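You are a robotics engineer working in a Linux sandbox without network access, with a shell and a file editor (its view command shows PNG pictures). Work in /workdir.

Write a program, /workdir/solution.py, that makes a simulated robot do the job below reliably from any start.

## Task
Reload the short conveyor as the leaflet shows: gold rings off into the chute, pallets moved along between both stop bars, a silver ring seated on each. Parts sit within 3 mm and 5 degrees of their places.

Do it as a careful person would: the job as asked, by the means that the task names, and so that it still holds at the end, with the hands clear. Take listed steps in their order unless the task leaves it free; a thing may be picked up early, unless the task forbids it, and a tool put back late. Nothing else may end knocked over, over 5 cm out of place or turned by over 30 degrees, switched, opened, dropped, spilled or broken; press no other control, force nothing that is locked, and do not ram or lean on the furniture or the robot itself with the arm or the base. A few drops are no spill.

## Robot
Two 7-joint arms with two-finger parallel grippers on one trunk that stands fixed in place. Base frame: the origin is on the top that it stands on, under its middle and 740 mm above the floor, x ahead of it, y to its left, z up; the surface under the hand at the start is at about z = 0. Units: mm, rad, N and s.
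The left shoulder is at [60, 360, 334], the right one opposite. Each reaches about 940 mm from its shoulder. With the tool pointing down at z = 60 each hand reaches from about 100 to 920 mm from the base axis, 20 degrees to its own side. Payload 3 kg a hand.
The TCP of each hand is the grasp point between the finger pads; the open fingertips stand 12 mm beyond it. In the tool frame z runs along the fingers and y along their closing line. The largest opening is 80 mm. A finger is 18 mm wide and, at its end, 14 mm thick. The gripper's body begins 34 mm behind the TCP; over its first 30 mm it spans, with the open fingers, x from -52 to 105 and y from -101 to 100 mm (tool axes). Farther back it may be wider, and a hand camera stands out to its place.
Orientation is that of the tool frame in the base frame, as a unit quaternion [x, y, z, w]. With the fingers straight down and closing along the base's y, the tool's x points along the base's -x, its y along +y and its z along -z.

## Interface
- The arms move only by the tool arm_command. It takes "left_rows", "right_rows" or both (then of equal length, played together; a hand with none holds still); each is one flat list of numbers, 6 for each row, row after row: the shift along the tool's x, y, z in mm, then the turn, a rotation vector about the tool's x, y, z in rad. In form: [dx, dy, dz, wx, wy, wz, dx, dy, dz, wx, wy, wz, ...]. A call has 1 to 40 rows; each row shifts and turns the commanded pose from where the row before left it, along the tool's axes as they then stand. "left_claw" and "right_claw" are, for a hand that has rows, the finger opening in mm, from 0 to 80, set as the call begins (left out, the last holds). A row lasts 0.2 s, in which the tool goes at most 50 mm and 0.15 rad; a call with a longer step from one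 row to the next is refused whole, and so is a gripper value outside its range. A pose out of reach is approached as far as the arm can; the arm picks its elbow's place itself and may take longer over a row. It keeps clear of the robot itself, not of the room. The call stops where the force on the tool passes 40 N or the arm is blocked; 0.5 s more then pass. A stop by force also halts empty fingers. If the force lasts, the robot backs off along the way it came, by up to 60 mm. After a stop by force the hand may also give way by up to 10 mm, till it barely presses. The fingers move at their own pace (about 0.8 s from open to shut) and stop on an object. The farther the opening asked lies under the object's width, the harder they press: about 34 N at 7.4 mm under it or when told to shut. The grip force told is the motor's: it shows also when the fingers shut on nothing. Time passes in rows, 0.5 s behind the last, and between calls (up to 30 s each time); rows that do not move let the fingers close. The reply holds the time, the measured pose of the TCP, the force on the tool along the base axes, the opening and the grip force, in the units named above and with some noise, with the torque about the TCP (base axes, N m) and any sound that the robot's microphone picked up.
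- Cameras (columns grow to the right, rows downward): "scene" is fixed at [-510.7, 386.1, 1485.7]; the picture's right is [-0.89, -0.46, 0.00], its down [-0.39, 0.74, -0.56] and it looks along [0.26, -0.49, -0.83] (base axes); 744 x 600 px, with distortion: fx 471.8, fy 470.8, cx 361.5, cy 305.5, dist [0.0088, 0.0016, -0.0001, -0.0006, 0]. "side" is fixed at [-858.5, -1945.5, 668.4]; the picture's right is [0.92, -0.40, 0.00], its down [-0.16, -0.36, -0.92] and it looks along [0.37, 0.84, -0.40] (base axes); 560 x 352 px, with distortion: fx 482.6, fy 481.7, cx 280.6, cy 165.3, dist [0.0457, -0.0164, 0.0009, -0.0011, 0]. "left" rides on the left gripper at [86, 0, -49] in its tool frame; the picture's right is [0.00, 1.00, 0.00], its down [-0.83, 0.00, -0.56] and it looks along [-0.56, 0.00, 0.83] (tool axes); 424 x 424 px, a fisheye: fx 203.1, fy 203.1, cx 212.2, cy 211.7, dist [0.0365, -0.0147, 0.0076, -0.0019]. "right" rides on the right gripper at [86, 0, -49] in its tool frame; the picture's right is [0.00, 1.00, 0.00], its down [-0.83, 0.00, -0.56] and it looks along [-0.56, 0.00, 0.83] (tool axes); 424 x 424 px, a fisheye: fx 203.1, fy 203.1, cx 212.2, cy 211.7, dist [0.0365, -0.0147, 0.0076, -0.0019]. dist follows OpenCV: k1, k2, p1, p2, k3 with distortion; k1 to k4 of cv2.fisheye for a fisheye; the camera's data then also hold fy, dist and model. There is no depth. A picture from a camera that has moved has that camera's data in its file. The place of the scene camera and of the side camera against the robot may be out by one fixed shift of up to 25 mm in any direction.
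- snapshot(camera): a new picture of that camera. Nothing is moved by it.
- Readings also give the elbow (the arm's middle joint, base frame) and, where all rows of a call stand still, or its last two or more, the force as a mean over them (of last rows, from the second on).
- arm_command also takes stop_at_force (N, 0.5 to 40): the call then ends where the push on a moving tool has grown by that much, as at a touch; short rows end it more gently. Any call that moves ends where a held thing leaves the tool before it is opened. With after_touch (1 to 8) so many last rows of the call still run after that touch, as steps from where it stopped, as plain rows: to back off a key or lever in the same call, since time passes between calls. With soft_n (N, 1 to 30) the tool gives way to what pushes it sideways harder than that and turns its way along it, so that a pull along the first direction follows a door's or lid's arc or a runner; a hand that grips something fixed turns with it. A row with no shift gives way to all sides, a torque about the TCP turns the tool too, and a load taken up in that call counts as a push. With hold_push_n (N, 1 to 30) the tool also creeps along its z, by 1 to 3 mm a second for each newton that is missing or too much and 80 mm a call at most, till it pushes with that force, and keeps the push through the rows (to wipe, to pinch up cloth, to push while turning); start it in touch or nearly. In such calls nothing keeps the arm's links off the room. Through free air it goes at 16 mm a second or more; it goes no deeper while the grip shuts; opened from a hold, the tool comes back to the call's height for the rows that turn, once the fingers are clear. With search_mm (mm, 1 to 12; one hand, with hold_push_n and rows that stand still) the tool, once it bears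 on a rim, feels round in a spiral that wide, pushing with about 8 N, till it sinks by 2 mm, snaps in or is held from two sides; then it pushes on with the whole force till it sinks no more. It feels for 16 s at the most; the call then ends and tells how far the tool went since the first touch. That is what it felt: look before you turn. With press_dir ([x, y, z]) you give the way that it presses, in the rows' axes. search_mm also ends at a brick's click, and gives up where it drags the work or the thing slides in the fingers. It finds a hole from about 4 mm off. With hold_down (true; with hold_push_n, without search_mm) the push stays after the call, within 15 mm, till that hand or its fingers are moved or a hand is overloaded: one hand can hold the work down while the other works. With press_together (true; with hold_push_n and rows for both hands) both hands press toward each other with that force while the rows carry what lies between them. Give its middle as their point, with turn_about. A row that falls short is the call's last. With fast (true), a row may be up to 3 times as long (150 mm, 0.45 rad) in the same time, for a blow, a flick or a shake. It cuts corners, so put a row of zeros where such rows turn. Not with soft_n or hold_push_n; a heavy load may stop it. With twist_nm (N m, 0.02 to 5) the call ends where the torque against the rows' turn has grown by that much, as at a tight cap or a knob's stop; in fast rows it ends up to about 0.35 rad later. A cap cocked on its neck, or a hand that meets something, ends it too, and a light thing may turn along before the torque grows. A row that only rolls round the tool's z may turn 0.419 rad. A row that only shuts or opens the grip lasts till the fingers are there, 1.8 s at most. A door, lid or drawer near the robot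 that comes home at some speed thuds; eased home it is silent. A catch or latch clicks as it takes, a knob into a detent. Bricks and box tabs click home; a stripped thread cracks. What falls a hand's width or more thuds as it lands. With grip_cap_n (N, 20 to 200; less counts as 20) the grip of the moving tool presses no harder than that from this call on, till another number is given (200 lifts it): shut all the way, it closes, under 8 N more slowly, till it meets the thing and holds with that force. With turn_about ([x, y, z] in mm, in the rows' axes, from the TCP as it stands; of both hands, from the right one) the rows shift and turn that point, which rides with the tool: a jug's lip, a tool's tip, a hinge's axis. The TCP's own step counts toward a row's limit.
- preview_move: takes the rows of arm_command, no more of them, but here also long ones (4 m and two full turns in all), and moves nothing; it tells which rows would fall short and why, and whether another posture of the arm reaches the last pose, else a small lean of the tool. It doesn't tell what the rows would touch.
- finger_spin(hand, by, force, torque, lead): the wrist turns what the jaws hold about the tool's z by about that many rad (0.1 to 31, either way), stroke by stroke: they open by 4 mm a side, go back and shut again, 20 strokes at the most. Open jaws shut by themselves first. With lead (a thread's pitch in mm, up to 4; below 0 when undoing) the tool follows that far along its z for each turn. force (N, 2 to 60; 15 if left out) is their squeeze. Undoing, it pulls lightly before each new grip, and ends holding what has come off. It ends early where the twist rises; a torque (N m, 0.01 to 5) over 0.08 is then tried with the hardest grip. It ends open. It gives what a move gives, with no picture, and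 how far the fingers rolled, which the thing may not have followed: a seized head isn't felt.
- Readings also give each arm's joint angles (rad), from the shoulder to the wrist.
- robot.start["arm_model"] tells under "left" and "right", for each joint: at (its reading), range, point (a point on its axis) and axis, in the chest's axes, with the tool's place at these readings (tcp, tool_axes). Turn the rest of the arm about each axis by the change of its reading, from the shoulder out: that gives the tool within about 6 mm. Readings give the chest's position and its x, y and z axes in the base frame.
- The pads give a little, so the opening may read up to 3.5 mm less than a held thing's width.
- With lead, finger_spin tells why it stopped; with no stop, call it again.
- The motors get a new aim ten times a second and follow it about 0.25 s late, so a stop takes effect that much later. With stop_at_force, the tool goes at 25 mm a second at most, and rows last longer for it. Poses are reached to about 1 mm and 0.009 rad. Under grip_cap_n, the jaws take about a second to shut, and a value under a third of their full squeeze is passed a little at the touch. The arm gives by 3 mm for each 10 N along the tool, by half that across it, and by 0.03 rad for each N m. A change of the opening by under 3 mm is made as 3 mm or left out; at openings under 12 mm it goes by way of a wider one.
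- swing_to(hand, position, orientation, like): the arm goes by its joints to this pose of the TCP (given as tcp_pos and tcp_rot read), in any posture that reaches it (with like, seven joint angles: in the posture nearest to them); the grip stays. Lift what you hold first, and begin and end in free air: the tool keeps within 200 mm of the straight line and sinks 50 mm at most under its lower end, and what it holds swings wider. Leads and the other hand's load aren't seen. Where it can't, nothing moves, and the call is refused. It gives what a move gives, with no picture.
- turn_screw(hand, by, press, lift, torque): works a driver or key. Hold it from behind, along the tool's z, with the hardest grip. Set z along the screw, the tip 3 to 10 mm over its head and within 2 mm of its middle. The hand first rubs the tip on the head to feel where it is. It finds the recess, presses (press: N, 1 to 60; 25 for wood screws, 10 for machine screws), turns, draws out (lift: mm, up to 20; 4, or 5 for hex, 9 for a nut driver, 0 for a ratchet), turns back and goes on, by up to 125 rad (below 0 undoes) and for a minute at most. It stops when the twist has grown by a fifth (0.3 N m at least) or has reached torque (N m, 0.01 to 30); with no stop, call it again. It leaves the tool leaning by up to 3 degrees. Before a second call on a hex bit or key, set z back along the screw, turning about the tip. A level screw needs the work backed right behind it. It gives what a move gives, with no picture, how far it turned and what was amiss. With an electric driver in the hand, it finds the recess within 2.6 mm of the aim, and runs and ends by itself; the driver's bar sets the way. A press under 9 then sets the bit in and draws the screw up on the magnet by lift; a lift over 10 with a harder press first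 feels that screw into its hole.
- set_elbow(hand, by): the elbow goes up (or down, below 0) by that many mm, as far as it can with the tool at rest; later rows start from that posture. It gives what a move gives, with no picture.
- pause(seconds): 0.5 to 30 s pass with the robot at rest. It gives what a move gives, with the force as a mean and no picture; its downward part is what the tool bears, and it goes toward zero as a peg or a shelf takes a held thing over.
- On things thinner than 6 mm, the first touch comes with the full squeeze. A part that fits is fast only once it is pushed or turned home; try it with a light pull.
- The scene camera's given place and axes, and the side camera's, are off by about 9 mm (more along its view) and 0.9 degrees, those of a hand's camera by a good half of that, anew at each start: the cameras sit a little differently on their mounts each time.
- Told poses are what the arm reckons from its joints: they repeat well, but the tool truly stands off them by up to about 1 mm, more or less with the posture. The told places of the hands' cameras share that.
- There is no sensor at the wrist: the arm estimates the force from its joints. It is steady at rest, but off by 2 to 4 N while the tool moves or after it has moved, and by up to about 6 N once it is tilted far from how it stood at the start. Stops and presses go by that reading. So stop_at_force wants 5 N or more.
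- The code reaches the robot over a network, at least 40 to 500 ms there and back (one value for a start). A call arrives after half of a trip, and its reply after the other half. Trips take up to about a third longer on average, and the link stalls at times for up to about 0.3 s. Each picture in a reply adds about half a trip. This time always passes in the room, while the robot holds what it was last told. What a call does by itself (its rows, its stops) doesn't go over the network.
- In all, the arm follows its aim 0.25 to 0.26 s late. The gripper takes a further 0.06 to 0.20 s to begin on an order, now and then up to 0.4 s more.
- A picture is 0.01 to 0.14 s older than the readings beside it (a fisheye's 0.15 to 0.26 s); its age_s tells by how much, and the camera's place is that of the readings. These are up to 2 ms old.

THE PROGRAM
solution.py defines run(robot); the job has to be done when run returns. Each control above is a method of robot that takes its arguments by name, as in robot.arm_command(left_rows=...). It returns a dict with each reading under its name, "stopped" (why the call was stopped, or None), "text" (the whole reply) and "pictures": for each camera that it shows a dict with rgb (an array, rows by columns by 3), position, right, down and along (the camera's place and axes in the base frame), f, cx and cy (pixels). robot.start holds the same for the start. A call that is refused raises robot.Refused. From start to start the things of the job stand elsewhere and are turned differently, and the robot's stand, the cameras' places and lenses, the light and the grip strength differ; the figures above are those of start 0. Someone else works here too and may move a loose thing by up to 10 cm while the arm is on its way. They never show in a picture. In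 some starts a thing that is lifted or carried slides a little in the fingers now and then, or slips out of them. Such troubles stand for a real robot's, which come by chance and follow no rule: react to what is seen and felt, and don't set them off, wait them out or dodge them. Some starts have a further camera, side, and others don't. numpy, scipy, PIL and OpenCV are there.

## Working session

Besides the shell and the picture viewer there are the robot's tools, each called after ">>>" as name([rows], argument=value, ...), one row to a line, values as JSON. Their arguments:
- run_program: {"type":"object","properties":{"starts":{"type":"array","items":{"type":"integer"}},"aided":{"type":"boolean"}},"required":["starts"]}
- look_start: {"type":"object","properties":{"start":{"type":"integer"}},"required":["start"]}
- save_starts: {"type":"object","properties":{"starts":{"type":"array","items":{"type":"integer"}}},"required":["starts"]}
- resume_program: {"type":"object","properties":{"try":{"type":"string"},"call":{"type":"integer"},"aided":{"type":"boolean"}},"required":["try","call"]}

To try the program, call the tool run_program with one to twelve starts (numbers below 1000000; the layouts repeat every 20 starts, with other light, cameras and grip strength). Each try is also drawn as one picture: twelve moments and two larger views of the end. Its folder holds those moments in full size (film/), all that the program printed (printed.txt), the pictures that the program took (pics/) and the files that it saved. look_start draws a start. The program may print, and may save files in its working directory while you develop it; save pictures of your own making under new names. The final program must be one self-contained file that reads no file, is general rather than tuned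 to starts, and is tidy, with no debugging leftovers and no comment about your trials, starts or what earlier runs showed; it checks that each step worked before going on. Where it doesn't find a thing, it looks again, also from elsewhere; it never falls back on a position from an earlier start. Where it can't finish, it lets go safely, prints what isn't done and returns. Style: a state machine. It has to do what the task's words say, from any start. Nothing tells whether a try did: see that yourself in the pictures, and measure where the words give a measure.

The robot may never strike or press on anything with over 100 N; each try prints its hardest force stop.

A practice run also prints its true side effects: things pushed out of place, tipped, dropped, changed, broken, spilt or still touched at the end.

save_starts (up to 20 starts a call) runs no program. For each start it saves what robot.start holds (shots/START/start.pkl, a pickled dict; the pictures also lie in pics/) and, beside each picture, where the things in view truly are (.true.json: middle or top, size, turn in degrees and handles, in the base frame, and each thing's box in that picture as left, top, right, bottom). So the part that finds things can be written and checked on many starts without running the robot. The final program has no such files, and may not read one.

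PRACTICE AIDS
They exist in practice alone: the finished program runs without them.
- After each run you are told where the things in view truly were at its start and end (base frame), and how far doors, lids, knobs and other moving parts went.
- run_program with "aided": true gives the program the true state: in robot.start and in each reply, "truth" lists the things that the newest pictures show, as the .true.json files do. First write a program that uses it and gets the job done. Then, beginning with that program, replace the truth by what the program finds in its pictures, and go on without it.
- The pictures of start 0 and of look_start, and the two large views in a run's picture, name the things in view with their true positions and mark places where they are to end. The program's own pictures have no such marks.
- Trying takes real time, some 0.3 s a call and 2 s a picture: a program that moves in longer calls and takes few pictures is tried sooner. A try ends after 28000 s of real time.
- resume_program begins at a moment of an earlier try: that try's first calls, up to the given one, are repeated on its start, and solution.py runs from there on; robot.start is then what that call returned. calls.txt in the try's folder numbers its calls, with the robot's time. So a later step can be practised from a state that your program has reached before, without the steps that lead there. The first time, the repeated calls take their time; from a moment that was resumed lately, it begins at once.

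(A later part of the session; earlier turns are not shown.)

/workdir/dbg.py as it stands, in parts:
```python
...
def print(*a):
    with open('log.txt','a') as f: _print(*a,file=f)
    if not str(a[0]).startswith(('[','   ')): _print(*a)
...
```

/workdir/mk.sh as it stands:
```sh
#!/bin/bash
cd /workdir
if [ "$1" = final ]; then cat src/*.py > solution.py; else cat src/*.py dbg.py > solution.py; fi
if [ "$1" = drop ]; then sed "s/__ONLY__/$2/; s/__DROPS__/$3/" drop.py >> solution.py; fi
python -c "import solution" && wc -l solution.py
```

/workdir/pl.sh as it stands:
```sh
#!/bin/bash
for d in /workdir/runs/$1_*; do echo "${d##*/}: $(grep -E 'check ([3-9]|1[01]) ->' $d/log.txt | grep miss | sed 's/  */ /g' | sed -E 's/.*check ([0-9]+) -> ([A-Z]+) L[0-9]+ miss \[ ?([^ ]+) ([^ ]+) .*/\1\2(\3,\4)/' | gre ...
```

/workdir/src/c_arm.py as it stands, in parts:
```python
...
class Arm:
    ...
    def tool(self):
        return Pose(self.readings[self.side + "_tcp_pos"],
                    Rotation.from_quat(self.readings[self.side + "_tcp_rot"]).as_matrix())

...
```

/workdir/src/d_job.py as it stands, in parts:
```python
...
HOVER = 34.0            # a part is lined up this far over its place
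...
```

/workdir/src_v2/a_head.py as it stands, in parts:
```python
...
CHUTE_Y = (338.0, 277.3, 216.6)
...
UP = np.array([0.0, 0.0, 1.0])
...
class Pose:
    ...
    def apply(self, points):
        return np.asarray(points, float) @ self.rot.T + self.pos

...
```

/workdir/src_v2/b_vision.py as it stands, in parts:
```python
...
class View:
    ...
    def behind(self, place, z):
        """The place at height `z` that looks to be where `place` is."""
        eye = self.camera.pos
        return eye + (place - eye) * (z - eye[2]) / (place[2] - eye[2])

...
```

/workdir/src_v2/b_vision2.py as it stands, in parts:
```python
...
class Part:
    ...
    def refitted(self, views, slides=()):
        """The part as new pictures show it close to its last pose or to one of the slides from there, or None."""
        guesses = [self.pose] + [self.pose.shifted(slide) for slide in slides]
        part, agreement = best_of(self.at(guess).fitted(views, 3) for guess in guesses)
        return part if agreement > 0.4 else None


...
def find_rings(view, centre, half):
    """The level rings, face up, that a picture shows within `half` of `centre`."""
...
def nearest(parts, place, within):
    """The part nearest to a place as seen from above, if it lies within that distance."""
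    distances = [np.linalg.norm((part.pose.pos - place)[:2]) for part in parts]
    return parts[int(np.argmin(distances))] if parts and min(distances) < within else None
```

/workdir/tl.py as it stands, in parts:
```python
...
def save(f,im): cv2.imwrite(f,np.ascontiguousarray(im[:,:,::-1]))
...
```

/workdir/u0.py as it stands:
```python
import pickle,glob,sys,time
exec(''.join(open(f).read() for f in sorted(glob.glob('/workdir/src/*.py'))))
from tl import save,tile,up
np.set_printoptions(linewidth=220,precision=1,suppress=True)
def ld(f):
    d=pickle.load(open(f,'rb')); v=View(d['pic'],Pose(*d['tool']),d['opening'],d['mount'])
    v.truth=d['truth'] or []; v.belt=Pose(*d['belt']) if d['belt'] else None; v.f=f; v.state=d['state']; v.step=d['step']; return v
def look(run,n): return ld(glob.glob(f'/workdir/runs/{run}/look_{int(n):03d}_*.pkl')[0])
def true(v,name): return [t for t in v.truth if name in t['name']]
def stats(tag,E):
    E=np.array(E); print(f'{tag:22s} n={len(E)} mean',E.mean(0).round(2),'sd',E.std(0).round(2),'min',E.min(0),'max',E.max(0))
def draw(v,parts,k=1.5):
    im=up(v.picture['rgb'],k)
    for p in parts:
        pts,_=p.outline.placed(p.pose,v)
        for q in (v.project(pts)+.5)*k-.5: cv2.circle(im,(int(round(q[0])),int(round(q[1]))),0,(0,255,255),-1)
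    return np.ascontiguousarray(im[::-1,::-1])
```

>>> run_program(starts=[107,204,208,212,301,302])

```text
start 107: the program ran to its end; ended at 733 s after 571 calls; force stops 0; side effects: none; picture: runs/028_start107/film.png
truly, at the start (base frame, mm): gold hub ring middle [308.0, 125.0, 98.0], turned 180.0 degrees; small pallet middle [308.0, 125.0, 71.0], turned -90.0 degrees; silver hub ring middle [474.0, -160.0, 15.0], turned 174.0 degrees; gold hub ring middle [308.0, 235.0, 98.0], turned 180.0 degrees; small pallet middle [308.0, 235.0, 71.0], turned -90.0 degrees; silver hub ring middle [464.0, -249.0, 15.0], turned 174.0 degrees; gold hub ring middle [308.0, 345.0, 98.0], turned 180.0 degrees; small pallet middle [308.0, 345.0, 71.0], turned -90.0 degrees; silver hub ring middle [454.0, -338.0, 15.0], turned 174.0 degrees; red stop bar middle [468.0, 68.0, 24.0], turned -90.0 degrees; yellow stop bar middle [468.0, 12.0, 24.0], turned -90.0 degrees; blank tray middle [464.0, -249.0, 6.0], turned -96.0 degrees; conveyor leaflet middle [642.0, 10.0, 133.0], turned -90.0 degrees; accordion spring middle [362.0, -469.0, 15.0], turned -90.0 degrees
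truly, at the end (base frame, mm): gold hub ring middle [432.0, 225.0, 61.0], turned 90.0 degrees; small pallet middle [307.0, -274.0, 71.0], turned -90.0 degrees; silver hub ring middle [308.0, -170.0, 98.0], turned 175.0 degrees; gold hub ring middle [433.0, 288.0, 61.0], turned 91.0 degrees; small pallet middle [308.0, -170.0, 71.0], turned -90.0 degrees; silver hub ring middle [307.0, -274.0, 98.0], turned 174.0 degrees; gold hub ring middle [434.0, 347.0, 61.0], turned 90.0 degrees; small pallet middle [308.0, -65.0, 71.0], turned -90.0 degrees; silver hub ring middle [308.0, -65.0, 98.0], turned 174.0 degrees; red stop bar middle [308.0, -335.0, 66.0], turned -90.0 degrees; yellow stop bar middle [308.0, -3.0, 66.0], turned -90.0 degrees; accordion spring middle [362.0, -469.0, 15.0], turned -90.0 degrees; accordion spring middle [318.0, -469.0, 15.0], turned -90.0 degrees; accordion spring middle [362.0, -513.0, 15.0], turned -90.0 degrees; accordion spring middle [318.0, -513.0, 15.0], turned -90.0 degrees; accordion spring middle [274.0, -469.0, 15.0], turned -90.0 degrees
The conveyor is reloaded.

start 204: the program ran to its end; ended at 661 s after 581 calls; force stops 1, the hardest at 40 N; side effects: none; picture: runs/028_start204/film.png
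truly, at the start (base frame, mm): gold hub ring middle [258.0, 125.0, 98.0], turned 180.0 degrees; small pallet middle [258.0, 125.0, 71.0], turned -90.0 degrees; silver hub ring middle [385.0, -154.0, 15.0], turned -175.0 degrees; gold hub ring middle [258.0, 235.0, 98.0], turned 180.0 degrees; small pallet middle [258.0, 235.0, 71.0], turned -90.0 degrees; silver hub ring middle [393.0, -243.0, 15.0], turned -175.0 degrees; gold hub ring middle [258.0, 345.0, 98.0], turned 180.0 degrees; small pallet middle [258.0, 345.0, 71.0], turned -90.0 degrees; silver hub ring middle [401.0, -333.0, 15.0], turned -175.0 degrees; red stop bar middle [418.0, 68.0, 24.0], turned -90.0 degrees; yellow stop bar middle [418.0, 12.0, 24.0], turned -90.0 degrees; conveyor leaflet middle [596.0, -28.0, 133.0], turned -89.0 degrees; blank tray middle [393.0, -243.0, 6.0], turned -85.0 degrees; accordion spring middle [312.0, -469.0, 15.0], turned -90.0 degrees; accordion spring middle [268.0, -469.0, 15.0], turned -90.0 degrees
truly, at the end (base frame, mm): gold hub ring middle [383.0, 226.0, 61.0], turned 90.0 degrees; small pallet middle [259.0, -275.0, 71.0], turned -90.0 degrees; silver hub ring middle [258.0, -170.0, 98.0], turned -175.0 degrees; gold hub ring middle [383.0, 287.0, 61.0], turned 90.0 degrees; small pallet middle [258.0, -170.0, 71.0], turned -90.0 degrees; silver hub ring middle [259.0, -275.0, 98.0], turned -175.0 degrees; gold hub ring middle [384.0, 349.0, 61.0], turned 90.0 degrees; small pallet middle [258.0, -66.0, 71.0], turned -90.0 degrees; silver hub ring middle [258.0, -66.0, 98.0], turned -176.0 degrees; red stop bar middle [258.0, -335.0, 66.0], turned -90.0 degrees; yellow stop bar middle [258.0, -3.0, 66.0], turned -90.0 degrees; accordion spring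 middle [312.0, -469.0, 15.0], turned -90.0 degrees; accordion spring middle [312.0, -513.0, 15.0], turned -90.0 degrees; accordion spring middle [268.0, -469.0, 15.0], turned -90.0 degrees; accordion spring middle [268.0, -513.0, 15.0], turned -90.0 degrees; clutch roller middle [312.0, -557.0, 15.0], turned -180.0 degrees
The conveyor is reloaded.

start 208: the program ran to its end; ended at 685 s after 564 calls; force stops 0; side effects: none; picture: runs/028_start208/film.png
truly, at the start (base frame, mm): gold hub ring middle [308.0, 75.0, 98.0], turned 180.0 degrees; small pallet middle [308.0, 75.0, 71.0], turned -90.0 degrees; silver hub ring middle [446.0, -124.0, 15.0], turned -173.0 degrees; gold hub ring middle [308.0, 185.0, 98.0], turned 180.0 degrees; small pallet middle [308.0, 185.0, 71.0], turned -90.0 degrees; silver hub ring middle [457.0, -213.0, 15.0], turned -173.0 degrees; gold hub ring middle [308.0, 295.0, 98.0], turned 180.0 degrees; small pallet middle [308.0, 295.0, 71.0], turned -90.0 degrees; silver hub ring middle [467.0, -303.0, 15.0], turned -173.0 degrees; red stop bar middle [468.0, 18.0, 24.0], turned -90.0 degrees; yellow stop bar middle [468.0, -38.0, 24.0], turned -90.0 degrees; conveyor leaflet middle [650.0, -28.0, 133.0], turned -89.0 degrees; blank tray middle [457.0, -213.0, 6.0], turned -83.0 degrees
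truly, at the end (base frame, mm): gold hub ring middle [432.0, 177.0, 61.0], turned 90.0 degrees; small pallet middle [308.0, -325.0, 71.0], turned -90.0 degrees; silver hub ring middle [308.0, -117.0, 98.0], turned -174.0 degrees; gold hub ring middle [434.0, 236.0, 61.0], turned 90.0 degrees; small pallet middle [308.0, -220.0, 71.0], turned -90.0 degrees; silver hub ring middle [308.0, -220.0, 98.0], turned -174.0 degrees; gold hub ring middle [433.0, 298.0, 61.0], turned 90.0 degrees; small pallet middle [308.0, -116.0, 71.0], turned -90.0 degrees; silver hub ring middle [308.0, -325.0, 98.0], turned -174.0 degrees; red stop bar middle [308.0, -385.0, 66.0], turned -90.0 degrees; yellow stop bar middle [308.0, -53.0, 66.0], turned -90.0 degrees; accordion spring middle [362.0, -519.0, 15.0], turned -90.0 degrees; accordion spring middle [318.0, -519.0, 15.0], turned -90.0 degrees; accordion spring middle [362.0, -563.0, 15.0], turned -90.0 degrees; accordion spring middle [274.0, -519.0, 15.0], turned -90.0 degrees; accordion spring middle [318.0, -563.0, 15.0], turned -90.0 degrees
The conveyor is reloaded.

start 212: the program ran to its end; ended at 729 s after 610 calls; force stops 0; side effects: none; picture: runs/028_start212/film.png
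truly, at the start (base frame, mm): gold hub ring middle [308.0, 75.0, 98.0], turned 180.0 degrees; small pallet middle [308.0, 75.0, 71.0], turned -90.0 degrees; silver hub ring middle [419.0, -119.0, 15.0], turned -170.0 degrees; gold hub ring middle [308.0, 185.0, 98.0], turned 180.0 degrees; small pallet middle [308.0, 185.0, 71.0], turned -90.0 degrees; silver hub ring middle [434.0, -208.0, 15.0], turned -170.0 degrees; gold hub ring middle [308.0, 295.0, 98.0], turned 180.0 degrees; small pallet middle [308.0, 295.0, 71.0], turned -90.0 degrees; silver hub ring middle [449.0, -297.0, 15.0], turned -170.0 degrees; red stop bar middle [468.0, 18.0, 24.0], turned -90.0 degrees; yellow stop bar middle [468.0, -38.0, 24.0], turned -90.0 degrees; conveyor leaflet middle [642.0, -40.0, 133.0], turned -90.0 degrees; blank tray middle [434.0, -208.0, 6.0], turned -80.0 degrees
truly, at the end (base frame, mm): gold hub ring middle [432.0, 176.0, 61.0], turned 90.0 degrees; small pallet middle [308.0, -325.0, 71.0], turned -90.0 degrees; silver hub ring middle [308.0, -115.0, 98.0], turned -170.0 degrees; gold hub ring middle [433.0, 236.0, 61.0], turned 89.0 degrees; small pallet middle [307.0, -221.0, 71.0], turned -90.0 degrees; silver hub ring middle [307.0, -221.0, 98.0], turned -170.0 degrees; gold hub ring middle [433.0, 299.0, 61.0], turned 60.0 degrees; small pallet middle [308.0, -115.0, 71.0], turned -90.0 degrees; silver hub ring middle [308.0, -325.0, 98.0], turned -171.0 degrees; red stop bar middle [308.0, -385.0, 66.0], turned -90.0 degrees; yellow stop bar middle [308.0, -52.0, 66.0], turned -90.0 degrees; accordion spring middle [362.0, -519.0, 15.0], turned -90.0 degrees; accordion spring middle [318.0, -519.0, 15.0], turned -90.0 degrees; accordion spring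 middle [362.0, -563.0, 15.0], turned -90.0 degrees; accordion spring middle [274.0, -519.0, 15.0], turned -90.0 degrees; accordion spring middle [318.0, -563.0, 15.0], turned -90.0 degrees
The conveyor is reloaded.

start 301: the program ran to its end; ended at 681 s after 555 calls; force stops 0; side effects: none; picture: runs/028_start301/film.png
truly, at the start (base frame, mm): gold hub ring middle [308.0, 175.0, 98.0], turned 180.0 degrees; small pallet middle [308.0, 175.0, 71.0], turned -90.0 degrees; silver hub ring middle [455.0, -126.0, 15.0], turned -179.0 degrees; gold hub ring middle [308.0, 285.0, 98.0], turned 180.0 degrees; small pallet middle [308.0, 285.0, 71.0], turned -90.0 degrees; silver hub ring middle [456.0, -216.0, 15.0], turned -179.0 degrees; gold hub ring middle [308.0, 395.0, 98.0], turned 180.0 degrees; small pallet middle [308.0, 395.0, 71.0], turned -90.0 degrees; silver hub ring middle [458.0, -306.0, 15.0], turned -179.0 degrees; red stop bar middle [468.0, 118.0, 24.0], turned -90.0 degrees; yellow stop bar middle [468.0, 62.0, 24.0], turned -90.0 degrees; conveyor leaflet middle [642.0, 60.0, 133.0], turned -90.0 degrees; blank tray middle [456.0, -216.0, 6.0], turned -89.0 degrees
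truly, at the end (base frame, mm): gold hub ring middle [432.0, 276.0, 61.0], turned 90.0 degrees; small pallet middle [307.0, -226.0, 71.0], turned -90.0 degrees; silver hub ring middle [308.0, -122.0, 98.0], turned -179.0 degrees; gold hub ring middle [433.0, 336.0, 61.0], turned 90.0 degrees; small pallet middle [308.0, -122.0, 71.0], turned -90.0 degrees; silver hub ring middle [307.0, -225.0, 98.0], turned -179.0 degrees; gold hub ring middle [433.0, 397.0, 61.0], turned 90.0 degrees; small pallet middle [308.0, -17.0, 71.0], turned -90.0 degrees; silver hub ring middle [308.0, -17.0, 98.0], turned -179.0 degrees; red stop bar middle [308.0, -286.0, 66.0], turned -90.0 degrees; yellow stop bar middle [308.0, 47.0, 66.0], turned -90.0 degrees; accordion spring middle [362.0, -419.0, 15.0], turned -90.0 degrees; accordion spring middle [362.0, -463.0, 15.0], turned -90.0 degrees; accordion spring middle [318.0, -419.0, 15.0], turned -90.0 degrees; accordion spring middle [318.0, -463.0, 15.0], turned -90.0 degrees; clutch roller middle [362.0, -507.0, 15.0], turned 180.0 degrees
The conveyor is reloaded.

start 302: the program ran to its end; ended at 834 s after 662 calls; force stops 0; side effects: none; picture: runs/028_start302/film.png
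truly, at the start (base frame, mm): gold hub ring middle [258.0, 125.0, 98.0], turned 180.0 degrees; small pallet middle [258.0, 125.0, 71.0], turned -90.0 degrees; silver hub ring middle [414.0, -197.0, 15.0], turned -177.0 degrees; gold hub ring middle [258.0, 235.0, 98.0], turned 180.0 degrees; small pallet middle [258.0, 235.0, 71.0], turned -90.0 degrees; silver hub ring middle [419.0, -287.0, 15.0], turned -177.0 degrees; gold hub ring middle [258.0, 345.0, 98.0], turned 180.0 degrees; small pallet middle [258.0, 345.0, 71.0], turned -90.0 degrees; silver hub ring middle [423.0, -376.0, 15.0], turned -177.0 degrees; red stop bar middle [418.0, 68.0, 24.0], turned -90.0 degrees; yellow stop bar middle [418.0, 12.0, 24.0], turned -90.0 degrees; conveyor leaflet middle [598.0, -5.0, 133.0], turned -91.0 degrees; blank tray middle [419.0, -287.0, 6.0], turned -87.0 degrees
truly, at the end (base frame, mm): gold hub ring middle [384.0, 226.0, 61.0], turned 48.0 degrees; small pallet middle [258.0, -275.0, 71.0], turned -90.0 degrees; silver hub ring middle [257.0, -170.0, 98.0], turned -179.0 degrees; gold hub ring middle [382.0, 287.0, 61.0], turned 91.0 degrees; small pallet middle [257.0, -170.0, 71.0], turned -90.0 degrees; silver hub ring middle [258.0, -275.0, 98.0], turned -177.0 degrees; gold hub ring middle [382.0, 347.0, 61.0], turned 90.0 degrees; small pallet middle [258.0, -66.0, 71.0], turned -90.0 degrees; silver hub ring middle [258.0, -66.0, 98.0], turned -177.0 degrees; red stop bar middle [258.0, -335.0, 66.0], turned -90.0 degrees; yellow stop bar middle [258.0, -3.0, 66.0], turned -90.0 degrees; accordion spring middle [312.0, -469.0, 15.0], turned -90.0 degrees; accordion spring middle [312.0, -513.0, 15.0], turned -90.0 degrees; accordion spring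 middle [268.0, -469.0, 15.0], turned -90.0 degrees; blank tray middle [419.0, -289.0, 6.0], turned -87.0 degrees; accordion spring middle [268.0, -513.0, 15.0], turned -90.0 degrees
gold ring 3 into the chute: the part slipped out
The conveyor is reloaded.
```

```bash
cd /workdir && ./pl.sh 028; grep -n "stop\|EXC\|press" runs/028_start204/log.txt | sed 's/  */ /g'; awk 'NR>1{d=$2-p; if (d>5.5) print $0, d} {p=$2}' runs/028_start204/calls.txt | head; ls runs/028_start204/film runs/028_start204/pics | head -30
```

```text
028_start107: 5F(-1.4,4.9) 5(-0.,1.) 6F(-0.6,6.2) 6(0.5,0.5) 7F(-0.9,7.9) 7(0.3,0.2) 5(-0.4,0.8) 6(0.3,0.3) 7(0.6,0.3)  presses 2
028_start204: 5F(-0.2,6.) 5F(0.4,1.9) 5(0.4,-0.2) 6F(-0.1,8.2) 6(0.3,-0.2) 7F(-0.1,10.9) 7(0.,-0.1) 5(1.2,-0.3) 6(0.5,0.3) 7(-0.,0.3)  presses 1
028_start208: 5F(0.9,4.6) 5(-0.1,0.4) 6F(1.1,5.5) 6(0.1,-0.5) 7F(-0.6,6.3) 7(-0.1,1.2) 5(0.8,-0.4) 6(0.8,0.4) 7(0.9,-0.2)  presses 1
028_start212: 5F(0.1,5.4) 5(0.2,-0.4) 6F(0.5,5.) 6(-0.6,-0.8) 7F(1.4,5.1) 7(0.2,0.5) 5(0.2,-0.5) 6(-0.4,-0.9) 7(0.2,0.9)  presses 1
028_start301: 5F(1.8,5.9) 5(-0.4,0.4) 6F(1.5,7.2) 6(-0.4,0.1) 7F(1.,7.4) 7(0.2,-0.4) 5(-0.4,-0.7) 6(0.2,-1.1) 7(0.2,-1.1)  presses 0
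028_start302: 5F(0.9,6.3) 5(0.4,-0.5) 6F(0.9,5.7) 6(0.6,0.) 7F(0.6,5.5) 7(0.2,0.2) 5(0.7,-0.2) 6F(2.,0.4) 6(-0.3,0.6) 7(0.3,0.3) 5(0.7,-0.3) 6(-0.5,0.6) 7(0.5,0.3)  presses 0
23: feel 8 left [-0. 0. 0.1] F [0.0, 0.4, -2.8] stop
32: feel 8 left [ 0.2 -0.4 10.3] F [-1.0, -2.1, 1.3] stop
34: press {'soft_n': 2} moved [ 0.3 -0.1 -9.2] F [-1.4, -2.4, 5.1]
84: feel 8 left [0.2 0.1 1.2] F [-1.2, -2.3, -1.1] stop
93: feel 8 left [-0.4 -0. 1.4] F [0.2, -3.0, 0.0] stop
261 303.0 s arm_command 6.6
runs/028_start204/film:
00_0s.png
01_33s.png
02_57s.png
03_92s.png
04_119s.png
05_163s.png
06_203s.png
07_286s.png
08_355s.png
09_488s.png
10_574s.png
11_661s.png

runs/028_start204/pics:
000_left.json
000_left.png
000_right.json
000_right.png
000_scene.json
000_scene.png
000_side.json
000_side.png
011_right.json
011_right.png
015_right.json
015_right.png
020_right.json
020_right.png
025_right.json
```

```bash
cd /workdir && cat >> dbg.py <<'EOF'
_call=Arm.call
def _call2(self,control,**a):
    _call(self,control,**a)
    s=self.readings.get('stopped')
    if s and control=='arm_command': print(f'      STOPPED t={self.readings["time"]} {s} | {[k for k in a if "rows" not in k]} rows {len(a[self.side+"_rows"])//6} w {self.opening}')
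Arm.call=_call2
EOF
./mk.sh
```

```text
1541 solution.py
```

>>> run_program(starts=[204,110,307,310,315,317,318,319])

```text
start 204: the program ran to its end; ended at 679 s after 594 calls; force stops 0; side effects: none; picture: runs/029_start204/film.png
truly, at the start (base frame, mm): gold hub ring middle [258.0, 125.0, 98.0], turned 180.0 degrees; small pallet middle [258.0, 125.0, 71.0], turned -90.0 degrees; silver hub ring middle [385.0, -154.0, 15.0], turned -175.0 degrees; gold hub ring middle [258.0, 235.0, 98.0], turned 180.0 degrees; small pallet middle [258.0, 235.0, 71.0], turned -90.0 degrees; silver hub ring middle [393.0, -243.0, 15.0], turned -175.0 degrees; gold hub ring middle [258.0, 345.0, 98.0], turned 180.0 degrees; small pallet middle [258.0, 345.0, 71.0], turned -90.0 degrees; silver hub ring middle [401.0, -333.0, 15.0], turned -175.0 degrees; red stop bar middle [418.0, 68.0, 24.0], turned -90.0 degrees; yellow stop bar middle [418.0, 12.0, 24.0], turned -90.0 degrees; conveyor leaflet middle [596.0, -28.0, 133.0], turned -89.0 degrees; blank tray middle [393.0, -243.0, 6.0], turned -85.0 degrees; accordion spring middle [312.0, -469.0, 15.0], turned -90.0 degrees; accordion spring middle [268.0, -469.0, 15.0], turned -90.0 degrees
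truly, at the end (base frame, mm): gold hub ring middle [383.0, 226.0, 61.0], turned 91.0 degrees; small pallet middle [258.0, -275.0, 71.0], turned -90.0 degrees; silver hub ring middle [257.0, -171.0, 98.0], turned -175.0 degrees; gold hub ring middle [383.0, 288.0, 61.0], turned 91.0 degrees; small pallet middle [257.0, -171.0, 71.0], turned -90.0 degrees; silver hub ring middle [258.0, -275.0, 98.0], turned -176.0 degrees; gold hub ring middle [384.0, 349.0, 61.0], turned 90.0 degrees; small pallet middle [257.0, -65.0, 71.0], turned -90.0 degrees; silver hub ring middle [257.0, -65.0, 98.0], turned -175.0 degrees; red stop bar middle [258.0, -335.0, 66.0], turned -90.0 degrees; yellow stop bar middle [258.0, -3.0, 66.0], turned -90.0 degrees; accordion spring middle [312.0, -469.0, 15.0], turned -90.0 degrees; accordion spring middle [312.0, -513.0, 15.0], turned -90.0 degrees; accordion spring middle [268.0, -469.0, 15.0], turned -90.0 degrees; accordion spring middle [268.0, -513.0, 15.0], turned -90.0 degrees; clutch roller middle [312.0, -557.0, 15.0], turned -180.0 degrees
The conveyor is reloaded.

start 110: the program ran to its end; ended at 836 s after 752 calls; force stops 0; side effects: none; picture: runs/029_start110/film.png
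truly, at the start (base frame, mm): gold hub ring middle [308.0, 175.0, 98.0], turned 180.0 degrees; small pallet middle [308.0, 175.0, 71.0], turned -90.0 degrees; silver hub ring middle [469.0, -128.0, 15.0], turned -180.0 degrees; gold hub ring middle [308.0, 285.0, 98.0], turned 180.0 degrees; small pallet middle [308.0, 285.0, 71.0], turned -90.0 degrees; silver hub ring middle [470.0, -218.0, 15.0], turned -180.0 degrees; gold hub ring middle [308.0, 395.0, 98.0], turned 180.0 degrees; small pallet middle [308.0, 395.0, 71.0], turned -90.0 degrees; silver hub ring middle [470.0, -308.0, 15.0], turned -180.0 degrees; red stop bar middle [468.0, 118.0, 24.0], turned -90.0 degrees; yellow stop bar middle [468.0, 62.0, 24.0], turned -90.0 degrees; conveyor leaflet middle [642.0, 60.0, 133.0], turned -90.0 degrees; blank tray middle [470.0, -218.0, 6.0], turned -90.0 degrees
truly, at the end (base frame, mm): gold hub ring middle [433.0, 276.0, 61.0], turned 90.0 degrees; small pallet middle [308.0, -225.0, 71.0], turned -90.0 degrees; silver hub ring middle [307.0, -121.0, 98.0], turned -180.0 degrees; gold hub ring middle [433.0, 337.0, 61.0], turned 90.0 degrees; small pallet middle [307.0, -121.0, 71.0], turned -90.0 degrees; silver hub ring middle [308.0, -225.0, 98.0], turned -180.0 degrees; gold hub ring middle [432.0, 399.0, 61.0], turned -90.0 degrees; small pallet middle [308.0, -17.0, 71.0], turned -90.0 degrees; silver hub ring middle [308.0, -17.0, 98.0], turned -180.0 degrees; red stop bar middle [308.0, -285.0, 66.0], turned -90.0 degrees; yellow stop bar middle [308.0, 48.0, 66.0], turned -90.0 degrees; accordion spring middle [362.0, -419.0, 15.0], turned -90.0 degrees; accordion spring middle [362.0, -463.0, 15.0], turned -90.0 degrees; accordion spring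 middle [318.0, -419.0, 15.0], turned -90.0 degrees; accordion spring middle [318.0, -463.0, 15.0], turned -90.0 degrees; clutch roller middle [362.0, -507.0, 15.0], turned -180.0 degrees
silver ring onto pallet 1: the part slipped out
The conveyor is reloaded.

start 307: the program ran to its end; ended at 639 s after 601 calls; force stops 0; side effects: none; picture: runs/029_start307/film.png
truly, at the start (base frame, mm): gold hub ring middle [308.0, 125.0, 98.0], turned 180.0 degrees; small pallet middle [308.0, 125.0, 71.0], turned -90.0 degrees; silver hub ring middle [474.0, -160.0, 15.0], turned 174.0 degrees; gold hub ring middle [308.0, 235.0, 98.0], turned 180.0 degrees; small pallet middle [308.0, 235.0, 71.0], turned -90.0 degrees; silver hub ring middle [464.0, -249.0, 15.0], turned 174.0 degrees; gold hub ring middle [308.0, 345.0, 98.0], turned 180.0 degrees; small pallet middle [308.0, 345.0, 71.0], turned -90.0 degrees; silver hub ring middle [454.0, -338.0, 15.0], turned 174.0 degrees; red stop bar middle [468.0, 68.0, 24.0], turned -90.0 degrees; yellow stop bar middle [468.0, 12.0, 24.0], turned -90.0 degrees; conveyor leaflet middle [642.0, 10.0, 133.0], turned -90.0 degrees; blank tray middle [464.0, -249.0, 6.0], turned -96.0 degrees
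truly, at the end (base frame, mm): gold hub ring middle [432.0, 227.0, 61.0], turned 91.0 degrees; small pallet middle [307.0, -275.0, 71.0], turned -90.0 degrees; silver hub ring middle [307.0, -171.0, 98.0], turned 175.0 degrees; gold hub ring middle [432.0, 287.0, 61.0], turned 90.0 degrees; small pallet middle [307.0, -171.0, 71.0], turned -90.0 degrees; silver hub ring middle [307.0, -275.0, 98.0], turned 174.0 degrees; gold hub ring middle [433.0, 348.0, 61.0], turned -61.0 degrees; small pallet middle [308.0, -67.0, 71.0], turned -90.0 degrees; silver hub ring middle [308.0, -67.0, 98.0], turned 174.0 degrees; red stop bar middle [308.0, -335.0, 66.0], turned -90.0 degrees; yellow stop bar middle [308.0, -2.0, 66.0], turned -90.0 degrees; accordion spring middle [362.0, -469.0, 15.0], turned -90.0 degrees; accordion spring middle [318.0, -469.0, 15.0], turned -90.0 degrees; accordion spring middle [362.0, -513.0, 15.0], turned -90.0 degrees; accordion spring middle [318.0, -513.0, 15.0], turned -90.0 degrees; accordion spring middle [274.0, -469.0, 15.0], turned -90.0 degrees
The conveyor is reloaded.

start 310: the program ran to its end; ended at 776 s after 650 calls; force stops 1, the hardest at 40 N; side effects: none; picture: runs/029_start310/film.png
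truly, at the start (base frame, mm): gold hub ring middle [308.0, 175.0, 98.0], turned 180.0 degrees; small pallet middle [308.0, 175.0, 71.0], turned -90.0 degrees; silver hub ring middle [469.0, -128.0, 15.0], turned -180.0 degrees; gold hub ring middle [308.0, 285.0, 98.0], turned 180.0 degrees; small pallet middle [308.0, 285.0, 71.0], turned -90.0 degrees; silver hub ring middle [470.0, -218.0, 15.0], turned -180.0 degrees; gold hub ring middle [308.0, 395.0, 98.0], turned 180.0 degrees; small pallet middle [308.0, 395.0, 71.0], turned -90.0 degrees; silver hub ring middle [470.0, -308.0, 15.0], turned -180.0 degrees; red stop bar middle [468.0, 118.0, 24.0], turned -90.0 degrees; yellow stop bar middle [468.0, 62.0, 24.0], turned -90.0 degrees; conveyor leaflet middle [642.0, 60.0, 133.0], turned -90.0 degrees; blank tray middle [470.0, -218.0, 6.0], turned -90.0 degrees
truly, at the end (base frame, mm): gold hub ring middle [433.0, 277.0, 61.0], turned 90.0 degrees; small pallet middle [308.0, -225.0, 71.0], turned -90.0 degrees; silver hub ring middle [308.0, -121.0, 98.0], turned 180.0 degrees; gold hub ring middle [432.0, 336.0, 61.0], turned 45.0 degrees; small pallet middle [308.0, -121.0, 71.0], turned -90.0 degrees; silver hub ring middle [308.0, -226.0, 98.0], turned -180.0 degrees; gold hub ring middle [431.0, 397.0, 61.0], turned 90.0 degrees; small pallet middle [308.0, -16.0, 71.0], turned -90.0 degrees; silver hub ring middle [308.0, -16.0, 98.0], turned -180.0 degrees; red stop bar middle [308.0, -285.0, 66.0], turned -90.0 degrees; yellow stop bar middle [308.0, 48.0, 66.0], turned -90.0 degrees; accordion spring middle [362.0, -419.0, 15.0], turned -90.0 degrees; accordion spring middle [362.0, -463.0, 15.0], turned -90.0 degrees; accordion spring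 middle [318.0, -419.0, 15.0], turned -90.0 degrees; accordion spring middle [318.0, -463.0, 15.0], turned -90.0 degrees; clutch roller middle [362.0, -507.0, 15.0], turned -180.0 degrees
gold ring 2 into the chute: the part slipped out
The conveyor is reloaded.

start 315: the program ran to its end; ended at 627 s after 567 calls; force stops 0; side effects: none; picture: runs/029_start315/film.png
truly, at the start (base frame, mm): gold hub ring middle [258.0, 125.0, 98.0], turned 180.0 degrees; small pallet middle [258.0, 125.0, 71.0], turned -90.0 degrees; silver hub ring middle [400.0, -158.0, 15.0], turned -179.0 degrees; gold hub ring middle [258.0, 235.0, 98.0], turned 180.0 degrees; small pallet middle [258.0, 235.0, 71.0], turned -90.0 degrees; silver hub ring middle [401.0, -248.0, 15.0], turned -179.0 degrees; gold hub ring middle [258.0, 345.0, 98.0], turned 180.0 degrees; small pallet middle [258.0, 345.0, 71.0], turned -90.0 degrees; silver hub ring middle [402.0, -338.0, 15.0], turned -179.0 degrees; red stop bar middle [418.0, 68.0, 24.0], turned -90.0 degrees; yellow stop bar middle [418.0, 12.0, 24.0], turned -90.0 degrees; conveyor leaflet middle [593.0, 62.0, 133.0], turned -92.0 degrees; blank tray middle [401.0, -248.0, 6.0], turned -89.0 degrees
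truly, at the end (base frame, mm): gold hub ring middle [383.0, 226.0, 61.0], turned 90.0 degrees; small pallet middle [257.0, -275.0, 71.0], turned -90.0 degrees; silver hub ring middle [258.0, -171.0, 98.0], turned -179.0 degrees; gold hub ring middle [382.0, 287.0, 61.0], turned 89.0 degrees; small pallet middle [258.0, -171.0, 71.0], turned -90.0 degrees; silver hub ring middle [257.0, -275.0, 98.0], turned -180.0 degrees; gold hub ring middle [383.0, 346.0, 61.0], turned 90.0 degrees; small pallet middle [259.0, -65.0, 71.0], turned -90.0 degrees; silver hub ring middle [259.0, -65.0, 98.0], turned -180.0 degrees; red stop bar middle [258.0, -335.0, 66.0], turned -90.0 degrees; yellow stop bar middle [258.0, -2.0, 66.0], turned -90.0 degrees; accordion spring middle [312.0, -469.0, 15.0], turned -90.0 degrees; accordion spring middle [312.0, -513.0, 15.0], turned -90.0 degrees; accordion spring middle [268.0, -469.0, 15.0], turned -90.0 degrees; accordion spring middle [268.0, -513.0, 15.0], turned -90.0 degrees; clutch roller middle [312.0, -557.0, 15.0], turned -180.0 degrees
The conveyor is reloaded.

start 317: the program ran to its end; ended at 618 s after 572 calls; force stops 0; side effects: none; picture: runs/029_start317/film.png
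truly, at the start (base frame, mm): gold hub ring middle [309.0, 121.0, 98.0], turned 179.0 degrees; small pallet middle [309.0, 121.0, 71.0], turned -91.0 degrees; silver hub ring middle [477.0, -178.0, 15.0], turned 179.0 degrees; gold hub ring middle [308.0, 235.0, 98.0], turned 180.0 degrees; small pallet middle [308.0, 235.0, 71.0], turned -90.0 degrees; silver hub ring middle [476.0, -268.0, 15.0], turned 179.0 degrees; gold hub ring middle [308.0, 345.0, 98.0], turned 180.0 degrees; small pallet middle [308.0, 345.0, 71.0], turned -90.0 degrees; silver hub ring middle [475.0, -358.0, 15.0], turned 179.0 degrees; red stop bar middle [468.0, 68.0, 24.0], turned -90.0 degrees; yellow stop bar middle [468.0, 12.0, 24.0], turned -90.0 degrees; blank tray middle [476.0, -268.0, 6.0], turned -91.0 degrees; conveyor leaflet middle [642.0, -14.0, 133.0], turned -89.0 degrees; accordion spring middle [362.0, -469.0, 15.0], turned -90.0 degrees; accordion spring middle [318.0, -469.0, 15.0], turned -90.0 degrees; accordion spring middle [362.0, -513.0, 15.0], turned -90.0 degrees
truly, at the end (base frame, mm): gold hub ring middle [434.0, 226.0, 61.0], turned 89.0 degrees; small pallet middle [308.0, -275.0, 71.0], turned -90.0 degrees; silver hub ring middle [307.0, -172.0, 98.0], turned 179.0 degrees; gold hub ring middle [433.0, 286.0, 61.0], turned 90.0 degrees; small pallet middle [307.0, -171.0, 71.0], turned -90.0 degrees; silver hub ring middle [308.0, -275.0, 98.0], turned 180.0 degrees; small pallet middle [309.0, -67.0, 71.0], turned -90.0 degrees; silver hub ring middle [309.0, -68.0, 98.0], turned 180.0 degrees; red stop bar middle [308.0, -335.0, 66.0], turned -90.0 degrees; yellow stop bar middle [308.0, -3.0, 66.0], turned -90.0 degrees; accordion spring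 middle [362.0, -469.0, 15.0], turned -90.0 degrees; accordion spring middle [318.0, -469.0, 15.0], turned -90.0 degrees; accordion spring middle [362.0, -513.0, 15.0], turned -90.0 degrees; accordion spring middle [318.0, -513.0, 15.0], turned -90.0 degrees; accordion spring middle [274.0, -469.0, 15.0], turned -90.0 degrees; clutch roller middle [362.0, -557.0, 15.0], turned 180.0 degrees
The conveyor is reloaded.

start 318: the program ran to its end; ended at 710 s after 617 calls; force stops 0; side effects: none; picture: runs/029_start318/film.png
truly, at the start (base frame, mm): gold hub ring middle [308.0, 75.0, 98.0], turned 180.0 degrees; small pallet middle [308.0, 75.0, 71.0], turned -90.0 degrees; silver hub ring middle [465.0, -221.0, 15.0], turned 171.0 degrees; gold hub ring middle [308.0, 185.0, 98.0], turned 180.0 degrees; small pallet middle [308.0, 185.0, 71.0], turned -90.0 degrees; silver hub ring middle [451.0, -310.0, 15.0], turned 171.0 degrees; gold hub ring middle [308.0, 295.0, 98.0], turned 180.0 degrees; small pallet middle [308.0, 295.0, 71.0], turned -90.0 degrees; silver hub ring middle [437.0, -399.0, 15.0], turned 171.0 degrees; red stop bar middle [468.0, 18.0, 24.0], turned -90.0 degrees; yellow stop bar middle [468.0, -38.0, 24.0], turned -90.0 degrees; conveyor leaflet middle [642.0, -57.0, 133.0], turned -90.0 degrees; blank tray middle [451.0, -310.0, 6.0], turned -99.0 degrees
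truly, at the end (base frame, mm): gold hub ring middle [432.0, 177.0, 61.0], turned 90.0 degrees; small pallet middle [308.0, -325.0, 71.0], turned -90.0 degrees; silver hub ring middle [308.0, -221.0, 98.0], turned 171.0 degrees; gold hub ring middle [433.0, 236.0, 61.0], turned 90.0 degrees; small pallet middle [308.0, -221.0, 71.0], turned -90.0 degrees; silver hub ring middle [308.0, -325.0, 98.0], turned 171.0 degrees; gold hub ring middle [434.0, 298.0, 61.0], turned 90.0 degrees; small pallet middle [309.0, -117.0, 71.0], turned -90.0 degrees; silver hub ring middle [308.0, -117.0, 98.0], turned 173.0 degrees; red stop bar middle [308.0, -385.0, 66.0], turned -90.0 degrees; yellow stop bar middle [308.0, -52.0, 66.0], turned -90.0 degrees; accordion spring middle [362.0, -519.0, 15.0], turned -90.0 degrees; accordion spring middle [318.0, -519.0, 15.0], turned -90.0 degrees; blank tray middle [451.0, -305.0, 6.0], turned -99.0 degrees; accordion spring middle [362.0, -563.0, 15.0], turned -90.0 degrees; accordion spring middle [274.0, -519.0, 15.0], turned -90.0 degrees
silver ring onto pallet 3: the part slipped out
The conveyor is reloaded.

start 319: the program ran to its end; ended at 722 s after 567 calls; force stops 0; side effects: none; picture: runs/029_start319/film.png
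truly, at the start (base frame, mm): gold hub ring middle [258.0, 125.0, 98.0], turned 180.0 degrees; small pallet middle [258.0, 125.0, 71.0], turned -90.0 degrees; silver hub ring middle [409.0, -212.0, 15.0], turned 167.0 degrees; gold hub ring middle [258.0, 235.0, 98.0], turned 180.0 degrees; small pallet middle [258.0, 235.0, 71.0], turned -90.0 degrees; silver hub ring middle [388.0, -299.0, 15.0], turned 167.0 degrees; gold hub ring middle [258.0, 345.0, 98.0], turned 180.0 degrees; small pallet middle [258.0, 345.0, 71.0], turned -90.0 degrees; silver hub ring middle [367.0, -387.0, 15.0], turned 167.0 degrees; red stop bar middle [418.0, 68.0, 24.0], turned -90.0 degrees; yellow stop bar middle [418.0, 12.0, 24.0], turned -90.0 degrees; conveyor leaflet middle [594.0, -21.0, 133.0], turned -89.0 degrees; blank tray middle [388.0, -299.0, 6.0], turned -103.0 degrees
truly, at the end (base frame, mm): gold hub ring middle [382.0, 226.0, 61.0], turned 90.0 degrees; small pallet middle [257.0, -275.0, 71.0], turned -90.0 degrees; silver hub ring middle [258.0, -169.0, 98.0], turned 166.0 degrees; gold hub ring middle [384.0, 286.0, 61.0], turned 90.0 degrees; small pallet middle [258.0, -170.0, 71.0], turned -90.0 degrees; silver hub ring middle [259.0, -66.0, 98.0], turned 164.0 degrees; gold hub ring middle [385.0, 348.0, 61.0], turned 90.0 degrees; small pallet middle [258.0, -66.0, 71.0], turned -90.0 degrees; silver hub ring middle [257.0, -275.0, 98.0], turned 167.0 degrees; red stop bar middle [258.0, -335.0, 66.0], turned -90.0 degrees; yellow stop bar middle [258.0, -3.0, 66.0], turned -90.0 degrees; accordion spring middle [312.0, -469.0, 15.0], turned -90.0 degrees; accordion spring middle [312.0, -513.0, 15.0], turned -90.0 degrees; blank tray middle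 [389.0, -297.0, 6.0], turned -104.0 degrees; accordion spring middle [268.0, -469.0, 15.0], turned -90.0 degrees; accordion spring middle [268.0, -513.0, 15.0], turned -90.0 degrees
The conveyor is reloaded.
```

```bash
cd /workdir && grep -B4 -A3 "STOPPED" runs/029_start310/log.txt | sed 's/  */ /g' | cut -c1-220 | grep -B4 -A3 "40 N\|passed" ; grep -h STOPPED runs/029_*/log.txt | sed -E 's/t=[0-9.]+//; s/[0-9.]+/N/g' | sort | uniq -c; ./pl.sh 029;  for d in runs/028_* runs/029_*; do echo "$d: $(grep -E 'check [012] ->' $d/log.txt | grep miss | sed 's/  */ /g' | sed -E 's/.*check ([0-9]) -> ([A-Z]+) L[0-9]+ miss (\[[^]]*\]).*/\1\2\3/' | sed 's/CHECK/ /; s/FIND/F/' | tr '\n' ' ')"; done
```

```text
[120] find 1 -> GRASP L28 gold [ -0.3 224.8 108.2] tilt 0 yaw -0 roll 0 
[135] grasp 1 -> CARRY L29 gold [ -0.6 224.7 108.1] tilt 0 yaw -0 roll 0 tcp-top [ 0. -0.3 1.5] w 56.5
[146] carry 1 -> SEAT L29 
 held moved [0. 0. 2.3] tilt 0.3 over goal [ 1.2 0.9 35.7] w 56.5
 STOPPED t=161.0 stopped in row 5 (left hand): the force on the tool passed its limit at 40 N (the readings are from after the stop); the commanded pose is now the measured one | ['stop_at_force'] rows 5 w 56.5
 feel 8 left [ 0.1 -0.2 0.4] F [2.5, -0.5, -4.7] stop
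[151] seat 1 -> CHECK L30 
[164] check 1 -> FIND L31 miss [-1.5 1.5 -1.1] tilt 0.0 
      3       STOPPED  stopped in row N (left hand): the force on the tool changed by as much as was asked; the commanded pose now lies on the row's line, as far along as the tool got | ['stop_at_force'] rows N w N
      1       STOPPED  stopped in row N (left hand): the force on the tool passed its limit at N N (the readings are from after the stop); the commanded pose is now the measured one | ['stop_at_force'] rows N w N
      1       STOPPED  stopped in row N (left hand): the held thing left the tool; the commanded pose is now the measured one | [] rows N w N
     29       STOPPED  stopped in row N (right hand): the force on the tool changed by as much as was asked; the commanded pose now lies on the row's line, as far along as the tool got | ['stop_at_force'] rows N w N
      2       STOPPED  stopped in row N (right hand): the held thing left the tool; the commanded pose is now the measured one | [] rows N w N
029_start110: 5F(0.6,6.3) 5(0.3,-0.3) 6F(0.4,5.7) 6(0.3,-0.3) 7F(0.7,6.3) 7(0.5,0.2) 5(1.,-0.1) 6F(2.3,-0.4) 6(-0.5,-0.1) 7(0.3,-0.6) 5(1.,-0.2) 6(-0.5,-0.2) 7(0.2,-0.4)  presses 0
029_start204: 5F(-1.6,4.8) 5F(-0.1,1.5) 5(0.3,0.8) 6F(-1.4,6.5) 6(0.1,-0.7) 7F(0.,8.4) 7(-0.3,0.8) 5(0.5,-0.3) 6(-0.8,-0.4) 7(-0.7,1.2)  presses 1
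029_start307: 5F(-0.4,5.7) 5(-0.3,-0.5) 6F(0.3,5.6) 6(-0.,0.3) 7F(0.3,5.6) 7(0.2,0.2) 5(-0.1,-0.7) 6(0.1,-0.8) 7(0.8,-1.)  presses 0
029_start310: 5F(-1.,4.2) 5(0.3,-0.4) 6F(-1.2,4.) 6(0.4,0.7) 7F(0.6,4.7) 7(-0.1,0.) 5(0.4,-0.5) 6(0.8,-0.6) 7(0.5,0.6)  presses 0
029_start315: 5F(-0.5,5.3) 5(-0.9,-0.3) 6F(-0.1,5.1) 6(-0.1,-0.3) 7F(0.4,4.7) 7(-0.,0.4) 5(-0.5,-0.3) 6(-0.3,-0.6) 7(1.7,0.9)  presses 1
029_start317: 5F(0.5,5.8) 5(0.1,0.) 6F(-0.7,6.5) 6(-0.3,1.1) 7F(-1.4,7.8) 7(-0.4,0.4) 5(0.5,-0.6) 6(-0.4,-0.8) 7(1.5,-1.1)  presses 0
029_start318: 5F(-1.1,5.7) 5F(0.6,2.) 5(0.2,-0.2) 6F(-1.,7.1) 6(-0.,-0.4) 7F(-0.1,8.1) 7(0.1,-0.2) 5(0.2,-0.1) 6(0.2,0.1) 7(1.,-0.1)  presses 1
029_start319: 5F(-0.6,5.3) 5(-0.4,0.3) 6F(-0.8,5.4) 6(0.1,-0.1) 7F(-1.2,7.) 7(0.6,0.5) 5(0.,-0.3) 6(0.6,0.9) 7(0.9,0.5)  presses 1
runs/028_start107: 0 [ 0.4 1.1 -0.4] 1 [-0.7 0.5 0. ] 2 [ 1.5 -0. 0.6] 0 [ 0.5 1.1 -0.2] 1 [-0.4 0.7 -0. ] 2 [ 1.3 -0.1 0.5] 
runs/028_start204: 0 [-1. 1.3 -0.6] 1 [ 0.9 -0.3 -1.3] 2 [ 1.5 -0.2 -1.4] 0 [-0.9 1. -0.2] 1 [ 0.7 -0.5 -0.8] 2 [ 1.2 -0.3 -1.2] 
runs/028_start208: 0 [-0.6 -0.1 -0.7] 1 [ 0.7 0.9 -1.1] 2 [-0.5 -0.7 -0.4] 0 [-0.5 -0.1 -0.8] 1 [ 0.6 1.1 -1.1] 2 [-0.4 -0.9 -0.2] 
runs/028_start212: 0F[ 1.4 -1.3 0.1] 0 [-1. -0.1 -0.6] 1 [ 0.6 0.6 -0.1] 2 [ 0.1 -0.4 -0.2] 0 [-0.8 0. -0.6] 1 [ 0.8 0.6 -0.2] 2 [-0.1 -0.5 0.2] 
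runs/028_start301: 0 [ 1.1 0.1 -1. ] 1 [ 0.6 0. -0.8] 2 [-0.1 -0.2 -0.7] 0 [ 1.2 0.1 -0.9] 1 [ 0.8 -0.2 -0.8] 2 [-0.1 -0.2 -0.2] 
runs/028_start302: 0 [ 0.2 -0.9 -0.8] 1 [-0.5 -0.6 -0.2] 2 [ 0.8 0.7 -0.6] 0 [-0. -1. -0.2] 1 [-0.3 -0.7 -0.2] 2 [ 0.9 0.9 -0.1] 0 [ 0.1 -0.9 -0.3] 1 [-0.2 -0.5 -0.2] 2 [ 0.5 1. -0. ] 
runs/029_start110: 0F[ 3.1 -1.4 -0.6] 0F[-1.6 1.2 -0.8] 0 [-1. -0.7 -0.6] 1 [ 0.6 -0.2 -0.2] 2 [ 0.8 0.1 -0.7] 0 [-0.7 -0.8 -0.3] 1 [ 0.5 -0.6 -1.4] 2 [ 0.5 -0.4 -1.3] 0 [-0.9 -0.9 -0.7] 1 [ 0.7 -0.6 -1. ] 2 [ 0.8 -0.4 -0.6] 
runs/029_start204: 0 [-1.1 0.8 -1. ] 1 [-0.4 0.1 -1. ] 2 [ 0.7 -0.2 -1.9] 0 [-1.2 0.6 -0.2] 1 [-0.2 0.4 -0.4] 2 [ 0.8 -0.1 -2. ] 
runs/029_start307: 0F[ 2. -1.4 -0. ] 0 [ 0.1 0.9 -0.5] 1 [ 0. -0. -0.3] 2 [-0.3 0.2 -0.2] 0 [-0.2 0.8 -0.6] 1 [ 0.1 -0.2 0. ] 2 [-0.4 0.3 -0. ] 
runs/029_start310: 0 [ 0.8 -1.3 -0.4] 1F[-1.5 1.5 -1.1] 1F[ 2.7 1.1 -0.6] 1 [ 1. -0.6 -0.4] 2 [0.1 0.1 0.1] 0 [ 1.2 -1.4 -0.2] 1 [ 1.1 -0.8 -0.1] 2 [ 0.1 0.2 -0.3] 
runs/029_start315: 0 [ 1.5 -0.1 -0.4] 1 [ 0. -0.7 -0.5] 2 [ 0.5 0.1 -0. ] 0 [ 1.5 -0.1 -0.5] 1 [ 0.3 -0.5 -0.3] 2 [ 0.3 -0.1 -0.1] 
runs/029_start317: 0 [-0.7 0.1 -0.7] 1 [ 0.5 0.1 -0.5] 2 [ 0.1 0.8 -0.2] 0 [-0.6 0. -0.1] 1 [ 0.8 0.1 -0.8] 2 [ 0.1 0.8 -0.4] 
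runs/029_start318: 0 [ 0. 0.8 -0.2] 1 [ 0.8 -0.1 -0.9] 2 [ 1.4 -0.3 -1.8] 0 [ 0.1 0.6 -0.1] 1 [ 1. -0. -0.5] 2 [-0.3 -0.3 -1.6] 
runs/029_start319: 0 [-0.3 1.5 -0.5] 1 [ 0.7 1.1 -0.3] 2 [-0.3 -0.4 0.8] 0 [-0. 1.6 -0.3] 1 [0.8 1. 0.1] 2 [-0.4 -0.3 0.8] 
```

```bash
cd /workdir && cat > w2.py <<'EOF'
exec(open('u0.py').read())
np.set_printoptions(precision=2)
rows=[]
for run in sorted(glob.glob('runs/02[6789]_*')):
    V=[ld(f) for f in sorted(glob.glob(run+'/look_*_left_*.pkl'))]
    for i,v in enumerate(V):
        if v.state=='seat' and v.step<3 and V[i+1].state=='check':
            k=v.step; belt=v.belt; place=belt.apply([125,CHUTE_Y[k],72])
            g=Part('gold',Pose(place+HOVER*UP))
            Rh=g.refitted([v],[-4*UP,-8*UP])
            R1=nearest(find_rings(V[i+1],place,40),place,20)
            G=[w for w in V[:i] if w.state=='grasp'][-1]
            if not(Rh and R1): continue
            # fixed-height measure: sight line through the seen centre at the height that the tool implies
            a=Rh.pose.pos-v.tool.pos; b=R1.pose.pos-v.tool.pos
            c=v.behind(Rh.pose.pos,v.tool.pos[2]-1.7)-v.tool.pos
            rows.append(np.r_[a,b[:2],c[:2],k,int(run[5:8])*1000+int(run[14:]),G.tool.pos[0]-belt.pos[0]>100])
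r=np.array(rows); np.save('v/w2.npy',r)
r=r[np.abs(r[:,2]+1)<4]
print(len(r)); print(r.mean(0)); print(r.std(0))
for a,b,n in ((0,3,'x'),(1,4,'y'),(5,3,'cx'),(6,4,'cy'),(2,4,'z-y')):
    p=np.polyfit(r[:,a],r[:,b],1); print(n,np.corrcoef(r[:,a],r[:,b])[0,1],p,np.std(r[:,b]-np.polyval(p,r[:,a])))
for k in range(3):
    q=r[(r[:,7]==k)&(r[:,9]==0)]; print(k,len(q),q.mean(0)[:7],q.std(0)[:7])
q=r[r[:,9]==1]; print(len(q),q.mean(0)[:7],q.std(0)[:7])
EOF
time python w2.py
```

```text
107
[   -0.5      0.86     0.37    -0.18    -0.69    -0.52    -0.45     0.9  27652.64     0.1 ]
[   0.77    0.84    1.28    0.91    1.03    0.78    1.1     0.83 1165.82    0.3 ]
x 0.7157266685426088 [0.84 0.24] 0.6367745315997043
y 0.6645731090789914 [ 0.81 -1.38] 0.7663175660546881
cx 0.7242592110386986 [0.85 0.26] 0.6287027483709227
cy 0.5376164374018331 [ 0.5  -0.46] 0.8647361307889784
z-y -0.011240089915304723 [-0.01 -0.68] 1.0254889127305964
0 33 [-0.55  0.94  0.61 -0.23 -0.66 -0.58 -0.52] [0.81 0.88 0.98 0.96 1.21 0.83 1.17]
1 31 [-0.46  0.83  0.67 -0.07 -0.56 -0.5  -0.67] [0.73 0.87 0.83 0.98 0.9  0.75 0.87]
2 32 [-0.25  0.77  0.65 -0.1  -0.79 -0.27 -0.71] [0.74 0.85 1.13 0.8  1.05 0.75 0.81]
11 [-1.17  0.98 -2.03 -0.61 -0.84 -1.14  1.16] [0.29 0.59 1.03 0.74 0.53 0.31 0.79]
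real	0m10.568s
user	0m7.468s
sys	0m0.953s
```

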